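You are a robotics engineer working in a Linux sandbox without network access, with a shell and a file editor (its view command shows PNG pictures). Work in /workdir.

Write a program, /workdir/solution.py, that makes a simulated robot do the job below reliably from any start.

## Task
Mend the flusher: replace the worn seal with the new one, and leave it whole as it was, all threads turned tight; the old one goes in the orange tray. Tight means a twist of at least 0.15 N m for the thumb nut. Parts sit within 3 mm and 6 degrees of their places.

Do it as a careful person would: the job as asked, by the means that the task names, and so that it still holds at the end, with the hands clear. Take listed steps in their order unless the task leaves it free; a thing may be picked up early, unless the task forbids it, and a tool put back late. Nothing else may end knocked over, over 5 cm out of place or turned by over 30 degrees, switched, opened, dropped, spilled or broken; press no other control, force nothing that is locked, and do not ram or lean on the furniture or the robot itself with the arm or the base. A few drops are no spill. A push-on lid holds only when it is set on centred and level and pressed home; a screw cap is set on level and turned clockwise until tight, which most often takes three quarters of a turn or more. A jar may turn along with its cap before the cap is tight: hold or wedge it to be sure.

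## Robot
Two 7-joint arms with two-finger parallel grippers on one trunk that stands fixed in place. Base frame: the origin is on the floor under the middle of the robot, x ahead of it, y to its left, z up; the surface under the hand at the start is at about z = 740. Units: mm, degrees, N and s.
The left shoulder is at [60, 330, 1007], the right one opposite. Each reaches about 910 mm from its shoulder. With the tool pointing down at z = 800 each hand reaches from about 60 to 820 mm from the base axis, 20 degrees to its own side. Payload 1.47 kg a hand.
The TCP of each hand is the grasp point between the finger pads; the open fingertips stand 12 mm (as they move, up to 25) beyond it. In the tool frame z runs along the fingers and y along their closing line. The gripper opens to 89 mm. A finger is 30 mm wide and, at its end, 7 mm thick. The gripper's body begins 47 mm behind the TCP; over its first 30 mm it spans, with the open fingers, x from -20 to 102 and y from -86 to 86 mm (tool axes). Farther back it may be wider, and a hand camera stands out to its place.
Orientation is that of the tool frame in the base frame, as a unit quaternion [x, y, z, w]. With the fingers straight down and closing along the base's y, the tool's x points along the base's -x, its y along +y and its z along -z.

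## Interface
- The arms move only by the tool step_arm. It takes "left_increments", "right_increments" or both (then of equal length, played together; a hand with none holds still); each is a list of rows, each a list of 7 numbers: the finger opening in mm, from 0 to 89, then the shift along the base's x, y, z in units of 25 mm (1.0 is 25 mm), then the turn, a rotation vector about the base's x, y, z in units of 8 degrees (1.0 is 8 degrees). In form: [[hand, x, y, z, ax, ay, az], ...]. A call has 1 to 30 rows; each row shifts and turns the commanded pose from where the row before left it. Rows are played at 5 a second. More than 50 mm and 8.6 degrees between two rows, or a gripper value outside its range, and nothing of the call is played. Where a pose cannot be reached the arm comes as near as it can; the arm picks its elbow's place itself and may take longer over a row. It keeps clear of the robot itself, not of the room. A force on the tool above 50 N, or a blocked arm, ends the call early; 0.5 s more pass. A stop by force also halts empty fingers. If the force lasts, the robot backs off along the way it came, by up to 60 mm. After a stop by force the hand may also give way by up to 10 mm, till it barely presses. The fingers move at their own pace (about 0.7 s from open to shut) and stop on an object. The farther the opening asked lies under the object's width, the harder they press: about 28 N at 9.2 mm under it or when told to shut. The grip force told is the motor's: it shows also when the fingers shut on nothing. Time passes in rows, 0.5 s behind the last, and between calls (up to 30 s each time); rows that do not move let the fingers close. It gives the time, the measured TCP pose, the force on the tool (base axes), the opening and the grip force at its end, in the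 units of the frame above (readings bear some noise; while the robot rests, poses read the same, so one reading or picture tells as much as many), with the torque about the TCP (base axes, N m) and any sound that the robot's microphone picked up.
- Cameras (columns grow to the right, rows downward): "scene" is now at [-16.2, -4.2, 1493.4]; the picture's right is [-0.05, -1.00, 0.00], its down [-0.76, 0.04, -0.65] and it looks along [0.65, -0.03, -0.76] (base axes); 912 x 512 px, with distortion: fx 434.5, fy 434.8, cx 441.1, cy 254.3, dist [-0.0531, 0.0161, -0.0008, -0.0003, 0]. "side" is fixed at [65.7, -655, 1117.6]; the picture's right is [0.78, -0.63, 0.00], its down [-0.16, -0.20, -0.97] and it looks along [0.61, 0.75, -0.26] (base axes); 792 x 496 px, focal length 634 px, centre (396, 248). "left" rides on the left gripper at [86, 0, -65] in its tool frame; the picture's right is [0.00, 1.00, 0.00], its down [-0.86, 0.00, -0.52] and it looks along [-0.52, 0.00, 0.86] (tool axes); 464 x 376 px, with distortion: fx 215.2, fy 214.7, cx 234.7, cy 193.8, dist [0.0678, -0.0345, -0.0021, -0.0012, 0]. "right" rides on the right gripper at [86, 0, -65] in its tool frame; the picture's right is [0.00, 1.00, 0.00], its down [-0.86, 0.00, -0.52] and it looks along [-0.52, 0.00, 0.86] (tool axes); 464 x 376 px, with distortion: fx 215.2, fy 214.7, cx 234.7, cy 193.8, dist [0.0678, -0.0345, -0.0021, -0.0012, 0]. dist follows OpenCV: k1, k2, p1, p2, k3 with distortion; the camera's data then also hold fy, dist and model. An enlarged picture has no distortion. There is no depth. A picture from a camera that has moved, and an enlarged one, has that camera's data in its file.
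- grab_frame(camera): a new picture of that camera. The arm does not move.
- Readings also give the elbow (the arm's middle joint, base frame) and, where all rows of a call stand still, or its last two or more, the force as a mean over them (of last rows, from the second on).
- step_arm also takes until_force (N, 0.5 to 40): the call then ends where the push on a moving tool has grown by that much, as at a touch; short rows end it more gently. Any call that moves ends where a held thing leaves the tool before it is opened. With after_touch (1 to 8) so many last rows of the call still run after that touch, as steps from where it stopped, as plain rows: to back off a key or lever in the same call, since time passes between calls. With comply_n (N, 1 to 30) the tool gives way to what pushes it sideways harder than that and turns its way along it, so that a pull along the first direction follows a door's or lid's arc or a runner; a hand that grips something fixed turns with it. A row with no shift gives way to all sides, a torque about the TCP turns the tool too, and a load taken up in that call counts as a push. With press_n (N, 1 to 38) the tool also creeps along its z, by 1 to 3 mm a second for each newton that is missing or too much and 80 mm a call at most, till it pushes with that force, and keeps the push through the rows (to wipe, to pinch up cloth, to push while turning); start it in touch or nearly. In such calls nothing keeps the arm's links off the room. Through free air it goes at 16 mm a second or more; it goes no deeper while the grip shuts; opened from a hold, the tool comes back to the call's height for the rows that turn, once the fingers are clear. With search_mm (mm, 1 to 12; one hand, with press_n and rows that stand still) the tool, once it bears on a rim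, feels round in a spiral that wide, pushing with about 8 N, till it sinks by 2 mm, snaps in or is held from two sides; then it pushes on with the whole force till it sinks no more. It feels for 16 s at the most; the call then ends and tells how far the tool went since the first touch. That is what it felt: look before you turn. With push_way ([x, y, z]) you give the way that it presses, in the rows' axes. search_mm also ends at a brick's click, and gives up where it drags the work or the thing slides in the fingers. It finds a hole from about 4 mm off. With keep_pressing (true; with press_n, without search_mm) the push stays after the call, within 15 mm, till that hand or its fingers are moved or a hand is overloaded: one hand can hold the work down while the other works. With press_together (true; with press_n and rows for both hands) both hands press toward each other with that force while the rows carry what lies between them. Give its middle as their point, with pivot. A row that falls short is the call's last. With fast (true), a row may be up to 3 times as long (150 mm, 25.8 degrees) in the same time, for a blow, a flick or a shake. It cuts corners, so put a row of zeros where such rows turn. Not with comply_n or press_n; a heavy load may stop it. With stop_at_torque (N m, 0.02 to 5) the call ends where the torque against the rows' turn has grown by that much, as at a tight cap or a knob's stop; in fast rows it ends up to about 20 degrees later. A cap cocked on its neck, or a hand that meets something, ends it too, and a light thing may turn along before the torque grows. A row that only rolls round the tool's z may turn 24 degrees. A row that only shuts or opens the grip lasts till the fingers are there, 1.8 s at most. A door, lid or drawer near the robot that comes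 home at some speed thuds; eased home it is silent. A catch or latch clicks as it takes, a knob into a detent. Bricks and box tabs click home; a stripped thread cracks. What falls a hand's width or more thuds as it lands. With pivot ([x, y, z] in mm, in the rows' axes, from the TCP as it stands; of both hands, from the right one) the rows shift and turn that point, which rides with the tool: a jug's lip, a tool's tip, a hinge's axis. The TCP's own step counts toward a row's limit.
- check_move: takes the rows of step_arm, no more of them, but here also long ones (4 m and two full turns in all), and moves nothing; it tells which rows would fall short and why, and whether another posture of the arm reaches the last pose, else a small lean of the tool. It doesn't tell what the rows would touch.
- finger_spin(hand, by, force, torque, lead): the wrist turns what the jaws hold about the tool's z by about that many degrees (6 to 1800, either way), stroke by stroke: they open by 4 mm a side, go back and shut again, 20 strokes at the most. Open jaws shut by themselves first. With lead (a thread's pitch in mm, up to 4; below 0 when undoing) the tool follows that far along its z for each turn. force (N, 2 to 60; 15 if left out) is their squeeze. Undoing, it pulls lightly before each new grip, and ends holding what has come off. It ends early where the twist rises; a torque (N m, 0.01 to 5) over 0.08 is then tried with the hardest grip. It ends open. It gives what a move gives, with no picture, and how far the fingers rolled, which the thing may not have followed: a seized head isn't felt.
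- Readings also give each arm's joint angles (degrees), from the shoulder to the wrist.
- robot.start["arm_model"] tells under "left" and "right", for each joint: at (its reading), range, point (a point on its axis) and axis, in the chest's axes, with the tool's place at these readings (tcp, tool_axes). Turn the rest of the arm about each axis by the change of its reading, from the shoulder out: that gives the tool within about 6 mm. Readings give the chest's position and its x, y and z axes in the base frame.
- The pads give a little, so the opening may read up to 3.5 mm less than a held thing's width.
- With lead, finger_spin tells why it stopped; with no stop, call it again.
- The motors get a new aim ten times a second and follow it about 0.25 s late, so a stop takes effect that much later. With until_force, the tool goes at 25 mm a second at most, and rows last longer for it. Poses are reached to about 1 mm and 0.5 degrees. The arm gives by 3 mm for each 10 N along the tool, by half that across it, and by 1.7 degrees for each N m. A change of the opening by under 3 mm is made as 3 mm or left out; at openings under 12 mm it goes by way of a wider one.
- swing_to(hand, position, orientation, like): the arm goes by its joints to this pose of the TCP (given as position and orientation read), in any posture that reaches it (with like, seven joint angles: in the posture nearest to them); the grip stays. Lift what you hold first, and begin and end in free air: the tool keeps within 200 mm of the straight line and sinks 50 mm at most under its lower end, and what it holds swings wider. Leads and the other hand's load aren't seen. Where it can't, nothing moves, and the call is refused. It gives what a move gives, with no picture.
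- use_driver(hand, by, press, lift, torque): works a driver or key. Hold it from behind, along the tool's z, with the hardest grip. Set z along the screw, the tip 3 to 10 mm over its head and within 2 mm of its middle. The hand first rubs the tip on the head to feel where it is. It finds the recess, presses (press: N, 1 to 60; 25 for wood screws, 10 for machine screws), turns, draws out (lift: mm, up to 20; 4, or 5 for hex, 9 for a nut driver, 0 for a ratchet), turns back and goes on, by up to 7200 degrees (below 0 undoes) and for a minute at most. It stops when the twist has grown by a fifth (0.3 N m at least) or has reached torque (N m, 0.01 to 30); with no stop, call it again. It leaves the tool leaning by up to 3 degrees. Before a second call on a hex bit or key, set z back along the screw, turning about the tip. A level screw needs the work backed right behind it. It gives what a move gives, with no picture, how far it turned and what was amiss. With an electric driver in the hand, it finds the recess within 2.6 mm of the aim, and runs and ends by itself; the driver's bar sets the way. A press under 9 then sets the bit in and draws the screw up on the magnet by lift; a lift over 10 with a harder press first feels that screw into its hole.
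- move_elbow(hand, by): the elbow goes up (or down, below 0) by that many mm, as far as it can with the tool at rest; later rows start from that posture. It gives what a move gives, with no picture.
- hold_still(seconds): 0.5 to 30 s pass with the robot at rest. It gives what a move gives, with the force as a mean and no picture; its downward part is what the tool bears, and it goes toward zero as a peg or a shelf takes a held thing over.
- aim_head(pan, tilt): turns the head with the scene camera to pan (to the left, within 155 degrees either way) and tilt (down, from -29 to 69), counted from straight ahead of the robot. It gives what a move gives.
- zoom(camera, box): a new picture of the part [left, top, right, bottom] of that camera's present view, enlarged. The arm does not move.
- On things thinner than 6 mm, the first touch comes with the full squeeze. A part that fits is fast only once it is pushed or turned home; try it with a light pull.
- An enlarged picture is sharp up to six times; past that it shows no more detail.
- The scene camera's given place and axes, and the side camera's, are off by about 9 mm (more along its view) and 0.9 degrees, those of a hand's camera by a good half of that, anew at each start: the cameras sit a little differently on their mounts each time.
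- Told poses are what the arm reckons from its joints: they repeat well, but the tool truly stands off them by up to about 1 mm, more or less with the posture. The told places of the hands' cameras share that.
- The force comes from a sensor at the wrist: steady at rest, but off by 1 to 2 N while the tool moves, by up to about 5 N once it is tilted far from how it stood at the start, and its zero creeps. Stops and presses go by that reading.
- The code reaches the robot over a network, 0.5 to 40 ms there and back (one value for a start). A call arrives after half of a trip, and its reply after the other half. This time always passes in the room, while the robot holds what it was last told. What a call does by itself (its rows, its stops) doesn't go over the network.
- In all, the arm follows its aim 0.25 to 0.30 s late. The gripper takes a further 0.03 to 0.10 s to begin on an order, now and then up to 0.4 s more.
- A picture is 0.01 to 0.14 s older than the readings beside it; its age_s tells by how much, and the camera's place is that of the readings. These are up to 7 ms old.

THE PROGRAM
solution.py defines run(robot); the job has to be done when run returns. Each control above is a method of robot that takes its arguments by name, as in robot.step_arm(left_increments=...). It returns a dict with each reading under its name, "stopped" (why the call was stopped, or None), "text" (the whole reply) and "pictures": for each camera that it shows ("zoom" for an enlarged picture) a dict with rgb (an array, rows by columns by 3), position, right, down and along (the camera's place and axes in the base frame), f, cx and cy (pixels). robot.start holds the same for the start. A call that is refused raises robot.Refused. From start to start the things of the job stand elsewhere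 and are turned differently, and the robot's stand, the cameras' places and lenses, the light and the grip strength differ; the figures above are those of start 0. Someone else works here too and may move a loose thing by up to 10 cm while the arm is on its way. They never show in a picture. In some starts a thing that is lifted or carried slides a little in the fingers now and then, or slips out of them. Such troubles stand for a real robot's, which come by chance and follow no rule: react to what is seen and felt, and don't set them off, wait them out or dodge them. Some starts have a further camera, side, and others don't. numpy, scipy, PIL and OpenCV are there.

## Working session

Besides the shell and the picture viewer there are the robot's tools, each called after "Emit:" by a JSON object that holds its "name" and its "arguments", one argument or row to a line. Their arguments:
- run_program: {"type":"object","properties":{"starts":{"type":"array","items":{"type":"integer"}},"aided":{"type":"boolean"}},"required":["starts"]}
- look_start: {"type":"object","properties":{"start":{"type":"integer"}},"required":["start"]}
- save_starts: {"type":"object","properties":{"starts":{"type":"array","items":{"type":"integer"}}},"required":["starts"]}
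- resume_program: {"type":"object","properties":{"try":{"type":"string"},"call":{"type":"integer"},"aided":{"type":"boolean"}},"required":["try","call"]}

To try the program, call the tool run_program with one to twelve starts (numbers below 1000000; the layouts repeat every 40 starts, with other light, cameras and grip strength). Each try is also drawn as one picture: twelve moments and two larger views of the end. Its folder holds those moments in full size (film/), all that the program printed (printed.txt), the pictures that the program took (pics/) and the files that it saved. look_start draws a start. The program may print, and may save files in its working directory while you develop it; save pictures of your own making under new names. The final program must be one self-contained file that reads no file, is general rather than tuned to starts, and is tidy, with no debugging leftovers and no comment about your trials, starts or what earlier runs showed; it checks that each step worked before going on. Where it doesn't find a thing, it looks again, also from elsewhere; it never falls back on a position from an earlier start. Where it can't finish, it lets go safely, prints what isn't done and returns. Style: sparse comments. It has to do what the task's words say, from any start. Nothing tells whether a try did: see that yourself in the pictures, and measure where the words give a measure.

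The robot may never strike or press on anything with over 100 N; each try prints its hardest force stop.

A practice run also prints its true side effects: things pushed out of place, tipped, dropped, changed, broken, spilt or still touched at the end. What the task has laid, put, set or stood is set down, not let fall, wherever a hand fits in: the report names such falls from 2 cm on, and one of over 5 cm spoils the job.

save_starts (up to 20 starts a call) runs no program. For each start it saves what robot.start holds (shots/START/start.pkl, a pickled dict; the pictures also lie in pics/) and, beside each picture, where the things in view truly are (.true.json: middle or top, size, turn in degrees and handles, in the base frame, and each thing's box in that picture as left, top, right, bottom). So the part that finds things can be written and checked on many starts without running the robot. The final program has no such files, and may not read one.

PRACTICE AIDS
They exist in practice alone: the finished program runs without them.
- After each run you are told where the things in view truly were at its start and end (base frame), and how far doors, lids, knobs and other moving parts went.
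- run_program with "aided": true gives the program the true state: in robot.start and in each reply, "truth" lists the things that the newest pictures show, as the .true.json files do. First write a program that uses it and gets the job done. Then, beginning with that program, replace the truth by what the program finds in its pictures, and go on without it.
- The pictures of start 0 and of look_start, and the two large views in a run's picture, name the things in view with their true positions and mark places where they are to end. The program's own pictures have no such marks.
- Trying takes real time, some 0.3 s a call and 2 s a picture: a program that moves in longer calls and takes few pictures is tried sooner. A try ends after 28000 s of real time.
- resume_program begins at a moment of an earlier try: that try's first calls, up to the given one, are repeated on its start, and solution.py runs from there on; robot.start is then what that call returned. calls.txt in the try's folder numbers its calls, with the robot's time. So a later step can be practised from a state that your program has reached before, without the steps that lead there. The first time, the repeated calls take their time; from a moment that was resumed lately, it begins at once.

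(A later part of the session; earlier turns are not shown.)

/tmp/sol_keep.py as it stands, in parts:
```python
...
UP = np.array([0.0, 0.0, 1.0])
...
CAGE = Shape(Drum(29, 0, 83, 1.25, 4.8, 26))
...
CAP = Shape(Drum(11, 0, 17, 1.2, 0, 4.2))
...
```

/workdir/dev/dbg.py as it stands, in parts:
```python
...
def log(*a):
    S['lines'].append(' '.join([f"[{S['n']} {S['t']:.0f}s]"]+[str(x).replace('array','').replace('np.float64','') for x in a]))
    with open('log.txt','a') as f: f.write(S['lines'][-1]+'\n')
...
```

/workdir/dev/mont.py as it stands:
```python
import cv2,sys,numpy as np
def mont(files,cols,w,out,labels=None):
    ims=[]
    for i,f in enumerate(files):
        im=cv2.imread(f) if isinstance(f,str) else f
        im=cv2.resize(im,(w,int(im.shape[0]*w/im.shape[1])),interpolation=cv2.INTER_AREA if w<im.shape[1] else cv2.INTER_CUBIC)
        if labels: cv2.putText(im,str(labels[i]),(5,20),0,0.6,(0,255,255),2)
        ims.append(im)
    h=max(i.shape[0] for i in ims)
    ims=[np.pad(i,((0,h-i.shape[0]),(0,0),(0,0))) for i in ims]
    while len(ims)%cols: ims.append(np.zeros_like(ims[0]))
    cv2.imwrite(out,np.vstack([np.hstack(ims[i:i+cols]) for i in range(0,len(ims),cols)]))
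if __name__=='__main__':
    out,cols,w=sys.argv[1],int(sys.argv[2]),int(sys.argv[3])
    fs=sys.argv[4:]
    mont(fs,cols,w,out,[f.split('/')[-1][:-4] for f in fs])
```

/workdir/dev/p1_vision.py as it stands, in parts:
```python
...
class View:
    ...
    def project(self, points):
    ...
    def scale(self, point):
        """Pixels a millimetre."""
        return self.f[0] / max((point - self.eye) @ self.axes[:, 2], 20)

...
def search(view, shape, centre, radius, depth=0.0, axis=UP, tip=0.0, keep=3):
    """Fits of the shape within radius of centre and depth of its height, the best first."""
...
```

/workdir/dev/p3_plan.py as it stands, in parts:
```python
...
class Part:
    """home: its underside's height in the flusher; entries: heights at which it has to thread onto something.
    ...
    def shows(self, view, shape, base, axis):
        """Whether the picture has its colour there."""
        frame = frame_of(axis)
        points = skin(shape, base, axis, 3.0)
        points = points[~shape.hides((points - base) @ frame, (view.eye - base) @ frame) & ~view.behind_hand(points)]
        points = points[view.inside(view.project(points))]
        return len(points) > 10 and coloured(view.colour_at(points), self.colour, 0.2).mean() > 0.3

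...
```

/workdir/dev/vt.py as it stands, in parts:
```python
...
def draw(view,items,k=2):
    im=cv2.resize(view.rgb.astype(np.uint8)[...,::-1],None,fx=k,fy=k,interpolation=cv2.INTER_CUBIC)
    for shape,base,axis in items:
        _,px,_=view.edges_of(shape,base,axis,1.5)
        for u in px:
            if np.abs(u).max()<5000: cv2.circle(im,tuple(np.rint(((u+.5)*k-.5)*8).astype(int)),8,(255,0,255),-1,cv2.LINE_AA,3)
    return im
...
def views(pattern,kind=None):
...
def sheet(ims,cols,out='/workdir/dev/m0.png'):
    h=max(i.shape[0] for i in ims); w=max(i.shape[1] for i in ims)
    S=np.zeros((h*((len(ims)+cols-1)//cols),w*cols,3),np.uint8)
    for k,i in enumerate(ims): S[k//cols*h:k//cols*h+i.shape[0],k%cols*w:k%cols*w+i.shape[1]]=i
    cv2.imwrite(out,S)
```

View /workdir/dev/m0.png

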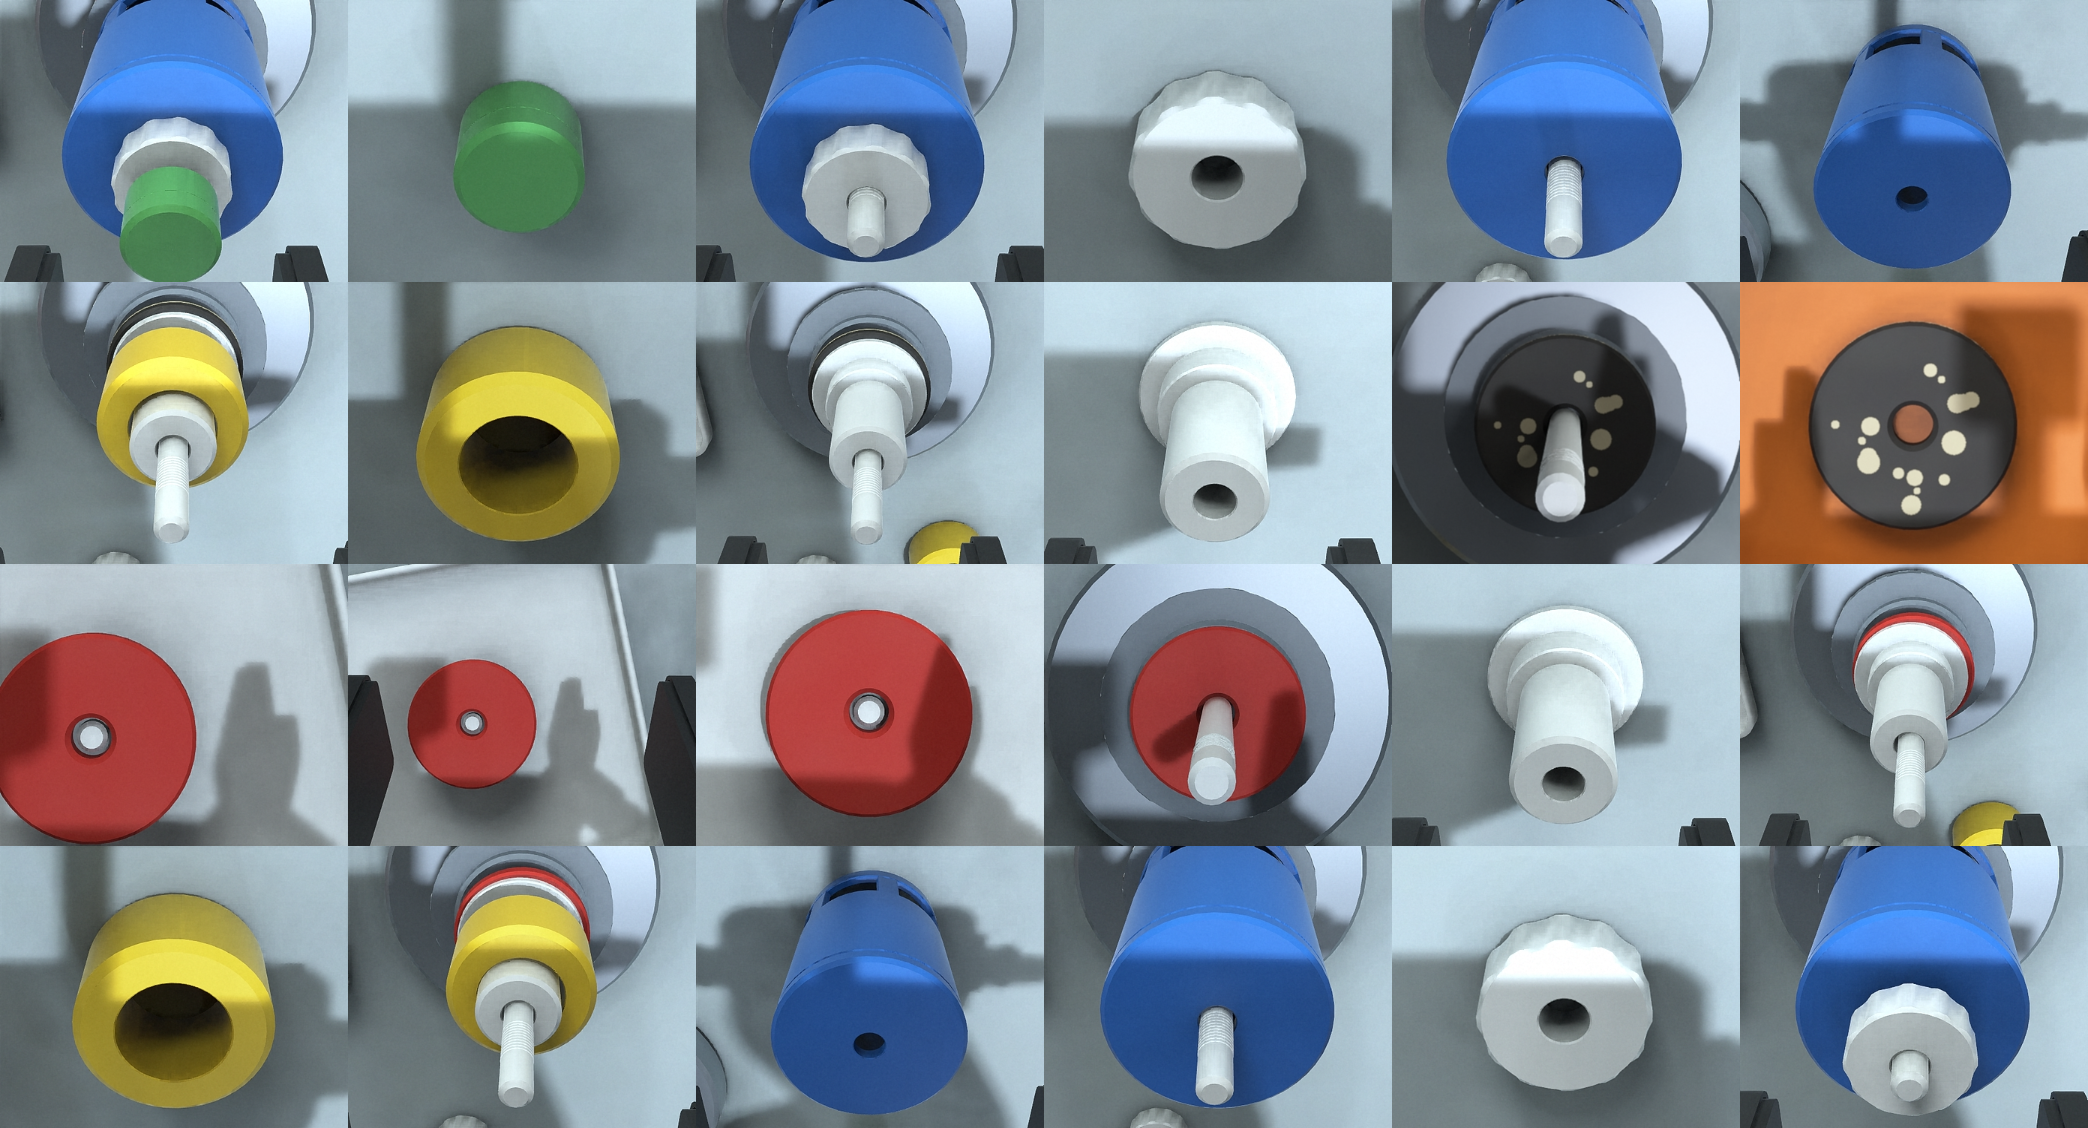

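Emit:
{"name": "run_program", "arguments": {
  "starts": [132,133,134,135,136,137,138,139,140,141,142,143]
}}

```text
start 132: the program ran to its end; ended at 1091 s after 545 calls; force stops 0; side effects: none; picture: runs/048_start132/film.png
truly, at the start (base frame, mm): valve seat middle [625.0, 112.0, 813.0], turned -137.0 degrees; new seal middle [681.0, 300.0, 757.0], turned -102.0 degrees; valve cage middle [625.0, 112.0, 816.0], turned -137.0 degrees; thumb nut middle [625.0, 112.0, 864.0], turned -137.0 degrees; rod cap middle [625.0, 112.0, 884.0], turned -137.0 degrees; worn seal middle [625.0, 112.0, 793.0], turned -137.0 degrees; orange tray top [650.0, -279.0, 744.0], turned -110.0 degrees
truly, at the end (base frame, mm): valve seat middle [625.0, 112.0, 813.0], turned -139.0 degrees; new seal middle [625.0, 111.0, 793.0], turned -100.0 degrees; valve cage middle [626.0, 112.0, 816.0], turned -141.0 degrees; thumb nut middle [625.0, 112.0, 864.0], turned -146.0 degrees; rod cap middle [625.0, 112.0, 884.0], turned 93.0 degrees; worn seal middle [650.0, -277.0, 747.0], turned -40.0 degrees; orange tray top [650.0, -279.0, 744.0], turned -110.0 degrees
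Trying again: the rod cap has left the hand.
Trying again: the worn seal has left the hand.
The thumb nut is tight at 0.33 N m.

start 133: the program ran to its end; ended at 1019 s after 479 calls; force stops 0; side effects: none; picture: runs/048_start133/film.png
truly, at the start (base frame, mm): valve seat middle [656.0, -115.0, 813.0], turned 146.0 degrees; new seal middle [699.0, -523.0, 757.0], turned 97.0 degrees; valve cage middle [656.0, -115.0, 816.0], turned 146.0 degrees; thumb nut middle [656.0, -115.0, 864.0], turned 146.0 degrees; rod cap middle [656.0, -115.0, 884.0], turned 146.0 degrees; worn seal middle [656.0, -115.0, 793.0], turned 146.0 degrees; orange tray top [653.0, 106.0, 744.0], turned 81.0 degrees; flusher leaflet middle [447.0, -141.0, 873.0], turned 89.0 degrees
truly, at the end (base frame, mm): valve seat middle [656.0, -115.0, 813.0], turned 146.0 degrees; new seal middle [657.0, -116.0, 793.0], turned 179.0 degrees; valve cage middle [656.0, -115.0, 816.0], turned 144.0 degrees; thumb nut middle [656.0, -115.0, 864.0], turned 142.0 degrees; rod cap middle [656.0, -115.0, 884.0], turned 145.0 degrees; worn seal middle [655.0, 110.0, 747.0], turned -171.0 degrees; orange tray top [654.0, 106.0, 744.0], turned 81.0 degrees
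The thumb nut is tight at 0.32 N m.

start 134: the program ran to its end; ended at 986 s after 469 calls; force stops 0; side effects: none; picture: runs/048_start134/film.png
truly, at the start (base frame, mm): valve seat middle [642.0, 248.0, 813.0], turned -82.0 degrees; new seal middle [676.0, 410.0, 757.0], turned -73.0 degrees; valve cage middle [642.0, 248.0, 816.0], turned -82.0 degrees; thumb nut middle [642.0, 248.0, 864.0], turned -82.0 degrees; rod cap middle [642.0, 248.0, 884.0], turned -82.0 degrees; worn seal middle [642.0, 248.0, 793.0], turned -82.0 degrees; orange tray top [682.0, -179.0, 744.0], turned -122.0 degrees; spares tray middle [676.0, 410.0, 749.0], turned -73.0 degrees
truly, at the end (base frame, mm): valve seat middle [642.0, 248.0, 813.0], turned -82.0 degrees; new seal middle [643.0, 248.0, 793.0], turned -88.0 degrees; valve cage middle [643.0, 248.0, 816.0], turned -80.0 degrees; thumb nut middle [642.0, 248.0, 864.0], turned -96.0 degrees; rod cap middle [642.0, 248.0, 884.0], turned -82.0 degrees; worn seal middle [683.0, -176.0, 747.0], turned -112.0 degrees; orange tray top [683.0, -179.0, 744.0], turned -122.0 degrees
Trying again: the valve cage isn't where it was.
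The thumb nut is tight at 0.32 N m.

start 135: the program ran to its end; ended at 949 s after 459 calls; force stops 0; side effects: none; picture: runs/048_start135/film.png
truly, at the start (base frame, mm): valve seat middle [546.0, 134.0, 813.0], turned -102.0 degrees; new seal middle [671.0, 541.0, 757.0], turned -93.0 degrees; lift tube middle [546.0, 134.0, 823.0], turned -102.0 degrees; valve cage middle [546.0, 134.0, 816.0], turned -102.0 degrees; thumb nut middle [546.0, 134.0, 864.0], turned -102.0 degrees; rod cap middle [546.0, 134.0, 884.0], turned -102.0 degrees; worn seal middle [546.0, 134.0, 793.0], turned -102.0 degrees; orange tray top [605.0, -114.0, 744.0], turned -73.0 degrees; scrap tray middle [605.0, -114.0, 752.0], turned -73.0 degrees
truly, at the end (base frame, mm): valve seat middle [545.0, 134.0, 813.0], turned -104.0 degrees; new seal middle [544.0, 134.0, 793.0], turned -135.0 degrees; lift tube middle [545.0, 134.0, 823.0], turned -104.0 degrees; valve cage middle [544.0, 134.0, 816.0], turned -104.0 degrees; thumb nut middle [545.0, 134.0, 864.0], turned -106.0 degrees; rod cap middle [545.0, 134.0, 884.0], turned -82.0 degrees; worn seal middle [606.0, -112.0, 747.0], turned -97.0 degrees; orange tray top [606.0, -114.0, 744.0], turned -73.0 degrees
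The thumb nut is tight at 0.31 N m.

start 136: the program ran to its end; ended at 976 s after 472 calls; force stops 0; side effects: none; picture: runs/048_start136/film.png
truly, at the start (base frame, mm): valve seat middle [708.0, 109.0, 813.0], turned -106.0 degrees; new seal middle [695.0, 432.0, 757.0], turned -98.0 degrees; valve cage middle [708.0, 109.0, 816.0], turned -106.0 degrees; thumb nut middle [708.0, 109.0, 864.0], turned -106.0 degrees; rod cap middle [708.0, 109.0, 884.0], turned -106.0 degrees; worn seal middle [708.0, 109.0, 793.0], turned -106.0 degrees; orange tray top [750.0, -143.0, 744.0], turned -61.0 degrees
truly, at the end (base frame, mm): valve seat middle [707.0, 109.0, 813.0], turned -106.0 degrees; new seal middle [708.0, 109.0, 793.0], turned -127.0 degrees; valve cage middle [708.0, 109.0, 816.0], turned -98.0 degrees; thumb nut middle [707.0, 109.0, 864.0], turned -107.0 degrees; rod cap middle [707.0, 109.0, 884.0], turned -113.0 degrees; worn seal middle [750.0, -142.0, 747.0], turned -121.0 degrees; orange tray top [750.0, -143.0, 744.0], turned -61.0 degrees
Trying again: the rod cap has left the hand.
Trying again: the valve cage can't be made out in the hand.
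The thumb nut is tight at 0.34 N m.

start 137: the program ran to its end; ended at 962 s after 482 calls; force stops 0; side effects: none; picture: runs/048_start137/film.png
truly, at the start (base frame, mm): valve seat middle [384.0, 101.0, 813.0], turned -138.0 degrees; new seal middle [619.0, 488.0, 757.0], turned -100.0 degrees; valve cage middle [384.0, 101.0, 816.0], turned -138.0 degrees; thumb nut middle [384.0, 101.0, 864.0], turned -138.0 degrees; rod cap middle [384.0, 101.0, 884.0], turned -138.0 degrees; worn seal middle [384.0, 101.0, 793.0], turned -138.0 degrees; orange tray top [704.0, -72.0, 744.0], turned -108.0 degrees
truly, at the end (base frame, mm): valve seat middle [384.0, 101.0, 813.0], turned -138.0 degrees; new seal middle [384.0, 102.0, 793.0], turned -151.0 degrees; valve cage middle [385.0, 101.0, 816.0], turned -137.0 degrees; thumb nut middle [384.0, 101.0, 864.0], turned -159.0 degrees; rod cap middle [384.0, 101.0, 884.0], turned 180.0 degrees; worn seal middle [705.0, -70.0, 747.0], turned -138.0 degrees; orange tray top [704.0, -73.0, 744.0], turned -108.0 degrees
The thumb nut is tight at 0.30 N m.
Trying again: the rod cap has left the hand.

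start 138: the program ran to its end; ended at 963 s after 456 calls; force stops 0; side effects: none; picture: runs/048_start138/film.png
truly, at the start (base frame, mm): valve seat middle [501.0, 102.0, 813.0], turned -134.0 degrees; new seal middle [688.0, 492.0, 757.0], turned -99.0 degrees; lift tube middle [501.0, 102.0, 823.0], turned -134.0 degrees; valve cage middle [501.0, 102.0, 816.0], turned -134.0 degrees; thumb nut middle [501.0, 102.0, 864.0], turned -134.0 degrees; rod cap middle [501.0, 102.0, 884.0], turned -134.0 degrees; worn seal middle [501.0, 102.0, 793.0], turned -134.0 degrees; orange tray top [693.0, -163.0, 744.0], turned -62.0 degrees; scrap tray middle [693.0, -163.0, 752.0], turned -62.0 degrees
truly, at the end (base frame, mm): valve seat middle [500.0, 102.0, 813.0], turned -134.0 degrees; new seal middle [500.0, 102.0, 793.0], turned -136.0 degrees; lift tube middle [500.0, 102.0, 823.0], turned -115.0 degrees; valve cage middle [500.0, 102.0, 816.0], turned -131.0 degrees; thumb nut middle [500.0, 102.0, 864.0], turned -139.0 degrees; rod cap middle [500.0, 102.0, 884.0], turned -131.0 degrees; worn seal middle [694.0, -161.0, 747.0], turned -106.0 degrees; orange tray top [693.0, -163.0, 744.0], turned -62.0 degrees
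The thumb nut is tight at 0.31 N m.

start 139: the program ran to its end; ended at 959 s after 465 calls; force stops 0; side effects: none; picture: runs/048_start139/film.png
truly, at the start (base frame, mm): valve seat middle [525.0, 264.0, 813.0], turned -138.0 degrees; new seal middle [645.0, 464.0, 757.0], turned -98.0 degrees; valve cage middle [525.0, 264.0, 816.0], turned -138.0 degrees; thumb nut middle [525.0, 264.0, 864.0], turned -138.0 degrees; rod cap middle [525.0, 264.0, 884.0], turned -138.0 degrees; worn seal middle [525.0, 264.0, 793.0], turned -138.0 degrees; orange tray top [700.0, -169.0, 744.0], turned -73.0 degrees; scrap tray middle [700.0, -169.0, 752.0], turned -73.0 degrees
truly, at the end (base frame, mm): valve seat middle [525.0, 264.0, 813.0], turned -145.0 degrees; new seal middle [525.0, 263.0, 793.0], turned -94.0 degrees; valve cage middle [526.0, 263.0, 816.0], turned -142.0 degrees; thumb nut middle [525.0, 264.0, 864.0], turned -151.0 degrees; rod cap middle [525.0, 264.0, 884.0], turned -140.0 degrees; worn seal middle [701.0, -167.0, 747.0], turned -169.0 degrees; orange tray top [700.0, -169.0, 744.0], turned -73.0 degrees
truly, parts that move: green mailer left front ear turns from 90 (shut) to 0 (open) degrees: -0 at the start, -0 to -0 on the way, -0 at the end; green mailer left outer wall turns from 90 (shut) to 0 (open) degrees: -0 at the start, -0 to -0 on the way, -0 at the end; green mailer front wall turns from 90 (shut) to 0 (open) degrees: 0 at the start, 0 to 0 on the way, 0 at the end; green mailer left wall top turns from 90 (shut) to 0 (open) degrees: 0 at the start, 0 to 0 on the way, 0 at the end; green mailer left inner wall turns from 90 (shut) to 0 (open) degrees: 0 at the start, 0 to 0 on the way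, 0 at the end; green mailer right inner wall turns from 90 (shut) to 0 (open) degrees: 0 at the start, 0 to 0 on the way, 0 at the end; green mailer right outer wall turns from 90 (shut) to 0 (open) degrees: -0 at the start, -0 to -0 on the way, -0 at the end; green mailer right front ear turns from 90 (shut) to 0 (open) degrees: -0 at the start, -0 to -0 on the way, -0 at the end
The thumb nut is tight at 0.32 N m.

start 140: the program ran to its end; ended at 1596 s after 670 calls; force stops 0; side effects: none; picture: runs/048_start140/film.png
truly, at the start (base frame, mm): valve seat middle [696.0, 130.0, 813.0], turned -56.0 degrees; new seal middle [690.0, 357.0, 757.0], turned -85.0 degrees; valve cage middle [696.0, 130.0, 816.0], turned -56.0 degrees; thumb nut middle [696.0, 130.0, 864.0], turned -56.0 degrees; rod cap middle [696.0, 130.0, 884.0], turned -56.0 degrees; worn seal middle [696.0, 130.0, 793.0], turned -56.0 degrees; orange tray top [647.0, -239.0, 744.0], turned -75.0 degrees
truly, at the end (base frame, mm): valve seat middle [695.0, 130.0, 813.0], turned -58.0 degrees; new seal middle [695.0, 130.0, 793.0], turned -107.0 degrees; valve cage middle [695.0, 130.0, 816.0], turned 59.0 degrees; thumb nut middle [695.0, 130.0, 864.0], turned -62.0 degrees; rod cap middle [550.0, 129.0, 749.0], turned -60.0 degrees; worn seal middle [648.0, -236.0, 747.0], turned -80.0 degrees; orange tray top [648.0, -239.0, 744.0], turned -75.0 degrees
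Trying again: the rod cap isn't where it was.
Trying again: the valve cage isn't where it was.
The thumb nut is tight at 0.33 N m.
Trying again: the rod cap isn't where it was.
Trying again: the rod cap can't be found.
Trying again: the rod cap isn't where it was.
Trying again: the rod cap isn't where it was.
Trying again: the rod cap can't be found.
Trying again: the rod cap isn't where it was.
Stopped: the rod cap isn't where it was.
Not done: the rod cap isn't in its place.

start 141: the program ran to its end; ended at 982 s after 468 calls; force stops 0; side effects: none; picture: runs/048_start141/film.png
truly, at the start (base frame, mm): valve seat middle [611.0, 263.0, 813.0], turned -126.0 degrees; new seal middle [641.0, 426.0, 757.0], turned -83.0 degrees; valve cage middle [611.0, 263.0, 816.0], turned -126.0 degrees; thumb nut middle [611.0, 263.0, 864.0], turned -126.0 degrees; rod cap middle [611.0, 263.0, 884.0], turned -126.0 degrees; worn seal middle [611.0, 263.0, 793.0], turned -126.0 degrees; orange tray top [642.0, -152.0, 744.0], turned -114.0 degrees
truly, at the end (base frame, mm): valve seat middle [611.0, 262.0, 813.0], turned -126.0 degrees; new seal middle [611.0, 262.0, 793.0], turned -60.0 degrees; valve cage middle [611.0, 262.0, 816.0], turned -127.0 degrees; thumb nut middle [611.0, 262.0, 864.0], turned -132.0 degrees; rod cap middle [611.0, 262.0, 884.0], turned -123.0 degrees; worn seal middle [642.0, -151.0, 747.0], turned -157.0 degrees; orange tray top [642.0, -152.0, 744.0], turned -114.0 degrees
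The thumb nut is tight at 0.30 N m.

start 142: the program ran to its end; ended at 1015 s after 480 calls; force stops 0; side effects: none; picture: runs/048_start142/film.png
truly, at the start (base frame, mm): valve seat middle [707.0, 189.0, 813.0], turned -131.0 degrees; new seal middle [716.0, 432.0, 757.0], turned -89.0 degrees; valve cage middle [707.0, 189.0, 816.0], turned -131.0 degrees; thumb nut middle [707.0, 189.0, 864.0], turned -131.0 degrees; rod cap middle [707.0, 189.0, 884.0], turned -131.0 degrees; worn seal middle [707.0, 189.0, 793.0], turned -131.0 degrees; orange tray top [710.0, -184.0, 744.0], turned -115.0 degrees
truly, at the end (base frame, mm): valve seat middle [707.0, 188.0, 813.0], turned -131.0 degrees; new seal middle [707.0, 189.0, 793.0], turned -111.0 degrees; valve cage middle [707.0, 188.0, 816.0], turned -134.0 degrees; thumb nut middle [707.0, 188.0, 864.0], turned -135.0 degrees; rod cap middle [707.0, 188.0, 884.0], turned -130.0 degrees; worn seal middle [710.0, -181.0, 747.0], turned -157.0 degrees; orange tray top [711.0, -184.0, 744.0], turned -115.0 degrees
truly, parts that move: green mailer left inner wall turns from 90 (shut) to 0 (open) degrees: 0 at the start, 0 to 0 on the way, 0 at the end; green mailer left wall top turns from 90 (shut) to 0 (open) degrees: 0 at the start, 0 to 0 on the way, 0 at the end; green mailer left outer wall turns from 90 (shut) to 0 (open) degrees: -0 at the start, -0 to -0 on the way, -0 at the end
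Trying again: the thumb nut has left the hand.
The thumb nut is tight at 0.33 N m.

start 143: the program ran to its end; ended at 987 s after 461 calls; force stops 0; side effects: none; picture: runs/048_start143/film.png
truly, at the start (base frame, mm): valve seat middle [580.0, 225.0, 813.0], turned -106.0 degrees; new seal middle [660.0, 351.0, 757.0], turned -112.0 degrees; valve cage middle [580.0, 225.0, 816.0], turned -106.0 degrees; thumb nut middle [580.0, 225.0, 864.0], turned -106.0 degrees; rod cap middle [580.0, 225.0, 884.0], turned -106.0 degrees; worn seal middle [580.0, 225.0, 793.0], turned -106.0 degrees; orange tray top [697.0, -246.0, 744.0], turned -88.0 degrees; spares tray middle [660.0, 351.0, 749.0], turned -112.0 degrees
truly, at the end (base frame, mm): valve seat middle [580.0, 225.0, 813.0], turned -106.0 degrees; new seal middle [581.0, 224.0, 793.0], turned -106.0 degrees; valve cage middle [581.0, 224.0, 816.0], turned -107.0 degrees; thumb nut middle [580.0, 225.0, 864.0], turned -104.0 degrees; rod cap middle [580.0, 225.0, 884.0], turned -108.0 degrees; worn seal middle [698.0, -242.0, 747.0], turned -144.0 degrees; orange tray top [698.0, -246.0, 744.0], turned -88.0 degrees
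The thumb nut is tight at 0.31 N m.
```

```bash
cd /workdir/runs; grep -n "rod cap\|valve cage\|TROUBLE" 048_start140/log.txt | grep -v STEP | cut -c1-190 | head -60; echo; grep "valve cage\|TROUBLE" 048_start136/log.txt | grep -v STEP| cut -c1-190; grep -H "CHECK\|nocolour" 048*/log.txt | cut -c1-200
```

```text
13:[22 38s]   level rod cap 0.49 0.53 [ 0.6 -0.3  0.9] home
14:[25 42s]   grip rod cap 21.6 [0.9 1.6 0.1]
17:[31 53s]   hold rod cap 0.54 [ 0.6  0.5 -0. ] | 0.63 [ 1.6  0.5 -0.7] [-1.2 -0.1  0. ]  true at [550.  129.1 774.7]
18:[34 58s]   down rod cap 0.0 [0.2 0.1 0.2]
19:[38 62s]   spot rod cap 8 1 0.0
20:[39 62s]   spot rod cap 30 1 0.0
21:[39 62s] TROUBLE the rod cap isn't where it was
23:[42 64s]   spot rod cap 150 1 (0.52, (0.0), ([0., 0., 1.]), 'at [549.7 129.6 740. ]')
51:[113 333s]   level valve cage 0.64 0.65 [-0.5 -0.1  0.3] home
52:[116 339s]   grip valve cage 57.6 [ 0.5  0.3 -0.2]
54:[124 357s]   hold valve cage 0.67 [ 0.2  0.6 -0.2] | 0.7 [ 0.4  0.6 -0.4] [ 0. -0.  0.]  true at [589.5 208.6 775.1]
55:[127 363s]   down valve cage 0.4 [ 0.6  0.3 -0.2]
56:[131 366s]   spot valve cage 8 1 (0.71, (0.0), ([0., 0., 1.]), 'at [590.2 210.  740. ]')
125:[293 619s]   spot valve cage 8 1 0.0
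126:[294 619s]   spot valve cage 30 1 0.0
127:[294 619s] TROUBLE the valve cage isn't where it was
129:[297 622s]   spot valve cage 150 1 0.0
130:[297 622s]   spot valve cage 150 25 (0.57, (0.2), ([0. , 1. , 0.1]), 'at [679.1 252.8 732.3]')
132:[301 640s]   spot valve cage 8 27 (0.41, (0.0), ([0. , 1. , 0.1]), 'at [678.7 252.4 732.5]')
133:[304 647s]   grip valve cage 57.2 [ 0.1  0.5 -0.7]
135:[310 654s]   hold valve cage 0.38 [-0.8 -0.   0.5] | 0.36 [-2.5  0.2  1. ] [ 4.1  0.3 -2. ]  true at [588.8 209.5 774.9]
136:[313 659s]   down valve cage 0.9 [ 0.2  0.7 -0.4]
137:[317 663s]   spot valve cage 8 27 (0.64, (0.0), ([0., 0., 1.]), 'at [590.3 209.3 740. ]')
139:[320 668s]   spot valve cage 8 1 (0.71, (0.0), ([0., 0., 1.]), 'at [590.5 209.4 740. ]')
140:[323 673s]   grip valve cage 56.8 [ 0.4  0.5 -0.2]
144:[330 678s]   hold valve cage 0.59 [-0.3  0.7 -0.2] | 0.69 [ 0.2  0.8 -0.7] [-0.1 -0.1  0. ]  true at [657.6 141.7 897.5]
145:[339 693s]    on valve cage 0.2 [ 0.   0.8 -0.7]
149:[345 700s]   level valve cage 0.65 0.66 [ 0.9 -0.2  0.2] home
186:[456 974s]   spot rod cap 8 27 0.0
187:[457 974s]   spot rod cap 30 27 0.0
188:[457 974s] TROUBLE the rod cap isn't where it was
190:[460 984s]   spot rod cap 150 1 0.0
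191:[460 984s]   spot rod cap 150 25 0.0
192:[463 994s]   spot rod cap 150 1 0.0
193:[463 994s]   spot rod cap 150 25 0.0
194:[466 1004s]   spot rod cap 150 1 0.0
195:[466 1004s]   spot rod cap 150 25 0.0
196:[469 1014s]   spot rod cap 150 1 0.0
197:[469 1014s]   spot rod cap 150 25 0.0
198:[472 1024s]   spot rod cap 150 1 0.0
199:[472 1024s]   spot rod cap 150 25 0.0
200:[475 1036s]   spot rod cap 150 1 0.0
201:[475 1036s]   spot rod cap 150 25 0.0
202:[478 1046s]   spot rod cap 150 1 0.0
203:[478 1046s]   spot rod cap 150 25 0.0
204:[481 1056s]   spot rod cap 150 1 0.0
205:[481 1056s]   spot rod cap 150 25 0.0
206:[484 1067s]   spot rod cap 150 1 0.0
207:[484 1067s]   spot rod cap 150 25 0.0
208:[487 1078s]   spot rod cap 150 1 0.0
209:[487 1078s]   spot rod cap 150 25 0.0
210:[494 1097s]   spot rod cap 150 1 0.0
211:[494 1097s]   spot rod cap 150 25 0.0
212:[502 1111s]   spot rod cap 150 1 0.0
213:[502 1111s]   spot rod cap 150 25 0.0
214:[505 1123s]   spot rod cap 150 1 0.0
215:[505 1123s]   spot rod cap 150 25 0.0
216:[508 1135s]   spot rod cap 150 1 0.0
217:[508 1135s]   spot rod cap 150 25 0.0
218:[511 1144s]   spot rod cap 150 1 0.0

[28 47s] TROUBLE the rod cap has left the hand
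[102 318s]   level valve cage 0.82 0.83 [ 0.2 -0.1  0.3] home
[105 324s]   grip valve cage 58.0 [ 0.4  1.1 -0.4]
[113 342s]   hold valve cage 0.79 [ 0.1  0.1 -0. ] | 0.8 [ 0.2  0.1 -0.1] [-0.2  0.1 -0. ]  true at [569.9  29.7 776. ]
[116 348s]   down valve cage -0.0 [ 0.4  0.8 -1.1]
[120 352s]   spot valve cage 8 1 (0.8, (0.0), ([0., 0., 1.]), 'at [570.7  30.2 740. ]')
[278 591s]   spot valve cage 8 1 (0.79, (0.0), ([0., 0., 1.]), 'at [570.7  30.3 740. ]')
[281 596s]   grip valve cage 57.2 [ 0.1  0.7 -1.3]
[288 601s]   hold valve cage 0.26 [-1.8 -0.  -0.3] | 0.32 [-1.8  0.4 -0.7] [-0.4 -0.7 -0.1]  true at [669.6 121.8 897.6]
[288 601s] TROUBLE the valve cage can't be made out in the hand
[293 610s]   hold valve cage 0.19 [-1.2  0.1 -0.2] | 0.42 [-3.6  0.2 17.4] [-0.8 -0.1 -0.1] SLID true at [568.8  28.9 757.8]
[296 615s]   down valve cage 3.6 [ 0.5  0.3 -0.9]
[300 619s]   spot valve cage 8 1 (0.8, (0.0), ([0., 0., 1.]), 'at [571.6  30.  740. ]')
[303 621s]   spot valve cage 8 1 (0.81, (0.0), ([0., 0., 1.]), 'at [571.6  30.1 740. ]')
[306 626s]   grip valve cage 56.9 [ 0.2  0.6 -1.2]
[313 631s]   hold valve cage 0.8 [0.4 0.2 0.1] | 0.8 [0.5 0.1 0.1] [-0.1  0.1 -0. ]  true at [671.5 121.2 898.1]
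[322 646s]    on valve cage -0.0 [ 0.   0.5 -0.8]
[328 653s]   level valve cage 0.83 0.83 [ 0.6 -0.4  0.2] home
```

```bash
cd /workdir/dev; python3 - <<'EOF'
from vt import *
from p4_job import *
job_shapes={'rod cap':CAP,'valve cage':CAGE}
ims=[]
for v,d in views('../runs/048_start140/views.pkl'):
    if d['name'] in job_shapes and d['kind'] in('part',):
        print(d['kind'],d['name'],d['n'],d.get('base'))
        ims.append(draw(v,[(job_shapes[d['name']],d['base'],d['axis'])],1))
for v,d in views('../runs/048_start136/views.pkl'):
    if d['name']=='valve cage' and d['kind'] in('hold',):
        print(d['kind'],d['name'],d['n'],d.get('base'))
        ims.append(draw(v,[(job_shapes[d['name']],d['base'],d['axis'])],1))
ims=[cv2.resize(i,(348,282)) for i in ims]
print(len(ims)); sheet(ims[:24],6)
EOF
```

```text
part rod cap 38 [550.4 130.1 740. ]
part rod cap 39 [550.4 130.1 740. ]
part valve cage 131 [590.1 210.1 740. ]
part valve cage 293 [590.2 210.  740. ]
part valve cage 294 [590.2 210.  740. ]
part valve cage 301 [678.2 211.6 769. ]
part valve cage 317 [590.9 209.9 740. ]
part valve cage 320 [590.3 209.3 740. ]
part rod cap 456 [549.7 129.6 740. ]
part rod cap 457 [549.7 129.6 740. ]
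part rod cap 554 [549.9 129.8 740. ]
part rod cap 555 [549.9 129.8 740. ]
part rod cap 561 [549.8 129.7 740. ]
part rod cap 562 [549.8 129.7 740. ]
part rod cap 659 [549.9 129.8 740. ]
part rod cap 660 [549.9 129.8 740. ]
part rod cap 666 [549.9 129.9 740. ]
part rod cap 667 [549.9 129.9 740. ]
hold valve cage 113 [569.9  29.8 775.9]
hold valve cage 288 [671.3 121.2 897.6]
hold valve cage 293 [569.3  28.9 775.5]
hold valve cage 313 [671.2 121.5 898.1]
22
```

View /workdir/dev/m0.png

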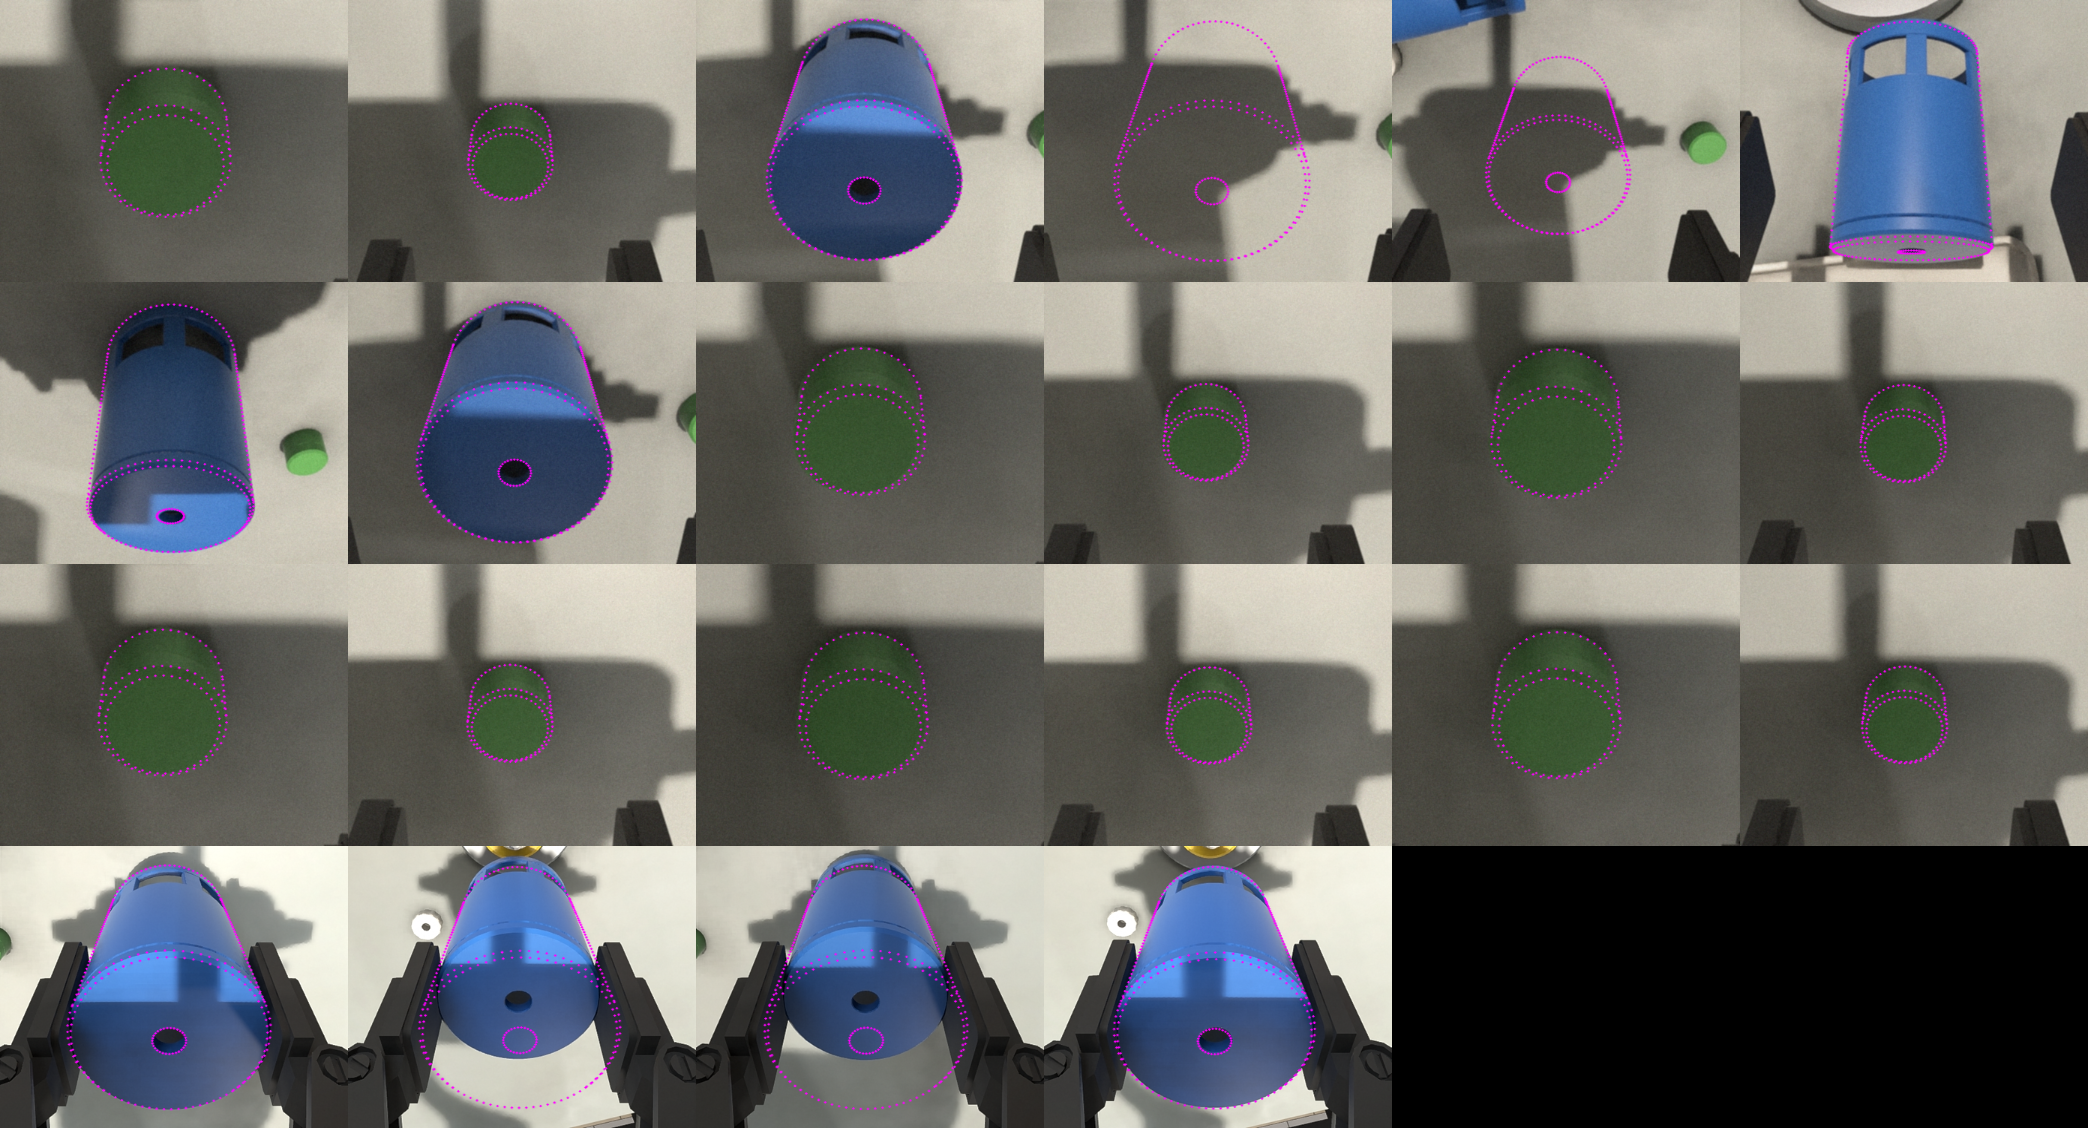

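```bash
cd /workdir/dev; cat > /tmp/t1.py <<'EOF'
from vt import *
from p4_job import *
import p4_job
cap=Part("rod cap", CAP, "green", 136, 10, 7)
for v,d in views('../runs/048_start140/views.pkl','part'):
    if d['name']=='rod cap':
        fit=search(v,CAP,d['base'],8,keep=2)[0]
        px=v.project(fit.base+17*UP).astype(int)
        soft=cv2.GaussianBlur(v.rgb,(0,0),1.0); gx,gy=(cv2.Sobel(soft,cv2.CV_32F,i,1-i)/8 for i in(1,0)); e=(gx*gx+gy*gy).sum(2)
        print(d['n'],round(fit.score,2),fit.base,cap.shows(v,CAP,fit.base,UP),v.smooth[px[1],px[0]],v.smooth[px[1]+5,10],'scale',round(v.scale(fit.base),1),'floor',6+6*np.median(e), v.size)
EOF
PYTHONPATH=. python3 /tmp/t1.py
grep -h "  spot" ../runs/04[78]*/log.txt | grep -v " 0.0$" | awk '{n=$4" "$5; if($4=="float")n="float"; s=$0; sub(/^[^(]*\(/,"",s); split(s,a,","); print n, a[1]}' | sort | awk '{k=$1; if(NF==3)k=$1" "$2; v[k]=v[k]" "$NF} END{for(k in v){print k": "substr(v[k],1,100)}}'
```

```text
lift tube:  0.59 0.6 0.6 0.61 0.62 0.62 0.63 0.63 0.63 0.63 0.63 0.63 0.63 0.64 0.64 0.64 0.64 0.64 0.65 0.65 0
new seal:  0.52 0.58 0.59 0.67 0.68 0.69 0.7 0.7 0.71 0.71 0.73 0.74 0.74 0.74 0.74 0.76 0.76 0.77 0.78 0.78 0
valve cage:  0.41 0.57 0.64 0.64 0.66 0.67 0.69 0.7 0.71 0.71 0.72 0.72 0.72 0.72 0.72 0.73 0.73 0.74 0.75 0.75 
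thumb nut:  0.41 0.43 0.45 0.46 0.46 0.47 0.49 0.5 0.5 0.51 0.51 0.51 0.52 0.52 0.52 0.52 0.52 0.53 0.53 0.54 0
rod cap:  0.48 0.49 0.49 0.51 0.51 0.51 0.51 0.51 0.52 0.52 0.52 0.52 0.52 0.53 0.53 0.53 0.53 0.53 0.54 0.54
worn seal:  0.63 0.66 0.7 0.73 0.73 0.73 0.77 0.79 0.8 0.8 0.81 0.81 0.81 0.83 0.84 0.84 0.87 0.88 0.88 0.88 0.
float:  0.66 0.68 0.71 0.71 0.71 0.73 0.74 0.75 0.75 0.76 0.76 0.76 0.76 0.76 0.77 0.77 0.77 0.77 0.77 0.77Traceback (most recent call last):
  File "/tmp/t1.py", line 1, in <module>
    from vt import *
  File "/workdir/dev/vt.py", line 1, in <module>
    import json,cv2,numpy as np,sys
ModuleNotFoundError: No module named 'cv2'
```

```bash
cd /workdir/dev; PYTHONPATH=.:$PYTHONPATH python3 /tmp/t1.py
```

```text
38 0.37 [550.3 130.  740. ] True [55.9 84.8 48.6] [72.8 71.1 64.1] scale 7.3 floor 18.896553 [464 380]
39 0.33 [550.2 130.  740. ] True [57.3 82.7 49.2] [76.5 74.2 65.9] scale 4.7 floor 19.205606 [464 380]
456 0.35 [550.  130.1 740. ] True [54.3 82.7 46.1] [73.9 72.3 64.1] scale 7.2 floor 18.886078 [464 380]
457 0.32 [550. 130. 740.] True [55.5 83.1 46.2] [75.3 72.2 64.5] scale 4.7 floor 19.404922 [464 380]
554 0.33 [550.  130.2 740. ] True [52.9 78.5 43.7] [70.9 68.6 62.2] scale 7.3 floor 18.69417 [464 380]
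555 0.3 [550.1 130.2 740. ] True [55.1 81.  45.6] [69.5 69.2 61.4] scale 4.8 floor 19.309107 [464 380]
561 0.34 [549.9 129.9 740. ] True [59.9 86.  50.4] [74.2 72.6 63.8] scale 7.2 floor 18.720005 [464 380]
562 0.33 [549.8 130.  740. ] True [61.1 90.3 53. ] [78.9 75.9 67.8] scale 4.8 floor 19.418427 [464 380]
659 0.32 [550.1 130.2 740. ] True [50.2 74.8 42.9] [63.5 62.7 56.3] scale 7.2 floor 18.631721 [464 380]
660 0.31 [550.1 130.1 740. ] True [59.6 87.2 50.5] [78.8 78.6 67.4] scale 4.7 floor 19.551003 [464 380]
666 0.33 [550.1 130.1 740. ] True [58.9 86.7 48.1] [71.5 71.  62.5] scale 7.2 floor 18.747168 [464 380]
667 0.28 [550.1 130.  740. ] True [49.9 77.4 41.1] [68.8 66.1 59.3] scale 4.8 floor 19.286827 [464 380]
```

```bash
cd /workdir/dev; cat > scores.py <<'EOF'
import re,glob,sys,collections,numpy as np
D=collections.defaultdict(list)
N='(worn seal|new seal|lift tube|float|valve cage|thumb nut|rod cap)'
for pat in sys.argv[1:]:
  for f in sorted(glob.glob(f'/workdir/runs/{pat}_*/log.txt')):
    s=f.split('_start')[1].split('/')[0]
    for l in open(f):
        if m:=re.search(r'level '+N+r' ([\d.]+) ([\d.]+) .*(home|AWAY)',l): D['level '+m[1]].append((float(m[2] if m[4]=='home' else m[3]),s))
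        elif m:=re.search(r'hold '+N+r' ([\d.]+) .*\| ([\d.]+) ',l): D['hold '+m[1]].append((float(m[3] if 'SLID' in l else m[2]),s))
        elif m:=re.search(r'spot '+N+r' (\d+) \d+ \(([\d.]+)',l): D['spot '+m[1]].append((float(m[3]),s))
        elif m:=re.search(r'rod \(([\d.]+)',l): D['rod'].append((float(m[1]),s))
        elif m:=re.search(r'flusher \d+ \[([\d.]+)',l): D['flusher'].append((float(m[1]),s))
        elif m:=re.search(r'mount .*\] ([\d.]+) ',l): D['mount'].append((float(m[1]),s))
for k in sorted(D):
    v=sorted(D[k]); print(f'{k:18s} n{len(v):4d} med {v[len(v)//2][0]:.2f} low',' '.join(f'{a:.2f}@{b}' for a,b in v[:6]))
EOF
python3 scores.py 026 027 047 048
```

```text
flusher            n 896 med 0.67 low 0.36@96 0.37@96 0.39@125 0.43@122 0.43@96 0.45@125
hold float         n  88 med 0.70 low 0.56@140 0.58@134 0.59@140 0.59@86 0.61@122 0.61@133
hold lift tube     n  92 med 0.58 low 0.47@86 0.50@100 0.50@124 0.50@98 0.51@114 0.51@124
hold new seal      n  48 med 0.61 low 0.39@83 0.43@138 0.43@96 0.47@99 0.50@86 0.52@90
hold rod cap       n  89 med 0.62 low 0.36@132 0.48@114 0.51@86 0.52@99 0.53@98 0.54@140
hold thumb nut     n  89 med 0.62 low 0.52@124 0.53@110 0.53@80 0.54@135 0.54@140 0.54@82
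hold valve cage    n  93 med 0.73 low 0.26@136 0.38@140 0.42@136 0.59@140 0.60@114 0.63@122
hold worn seal     n  46 med 0.59 low 0.39@114 0.44@98 0.47@137 0.49@82 0.50@110 0.50@132
level float        n  88 med 0.77 low 0.67@138 0.69@138 0.70@110 0.70@114 0.70@124 0.70@86
level lift tube    n  88 med 0.71 low 0.57@85 0.58@86 0.59@122 0.60@86 0.61@143 0.62@122
level new seal     n  44 med 0.81 low 0.66@96 0.71@140 0.73@114 0.73@130 0.74@134 0.74@86
level rod cap      n  87 med 0.66 low 0.49@140 0.56@134 0.57@90 0.58@105 0.59@105 0.59@134
level thumb nut    n 176 med 0.56 low 0.44@143 0.45@138 0.46@124 0.46@138 0.46@140 0.47@125
level valve cage   n  88 med 0.75 low 0.64@140 0.64@91 0.65@140 0.68@134 0.69@130 0.69@138
level worn seal    n  44 med 0.76 low 0.56@143 0.60@142 0.61@103 0.61@140 0.65@122 0.65@132
mount              n  57 med 0.66 low 0.55@91 0.55@96 0.57@103 0.57@130 0.57@143 0.57@86
rod                n 436 med 0.65 low 0.40@124 0.40@138 0.40@140 0.40@140 0.43@138 0.45@130
spot float         n  91 med 0.78 low 0.66@140 0.68@140 0.69@99 0.70@99 0.71@124 0.71@124
spot lift tube     n  93 med 0.66 low 0.53@114 0.56@91 0.57@114 0.59@130 0.60@138 0.60@140
spot new seal      n  88 med 0.82 low 0.52@138 0.53@90 0.56@96 0.58@134 0.59@122 0.64@85
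spot rod cap       n 103 med 0.59 low 0.48@110 0.48@131 0.49@110 0.49@132 0.49@140 0.51@124
spot thumb nut     n  90 med 0.55 low 0.41@140 0.43@140 0.45@130 0.46@124 0.46@130 0.47@122
spot valve cage    n  94 med 0.76 low 0.41@140 0.57@140 0.60@80 0.64@134 0.64@140 0.66@114
spot worn seal     n  50 med 0.82 low 0.63@132 0.66@122 0.70@140 0.70@99 0.72@114 0.73@134
```

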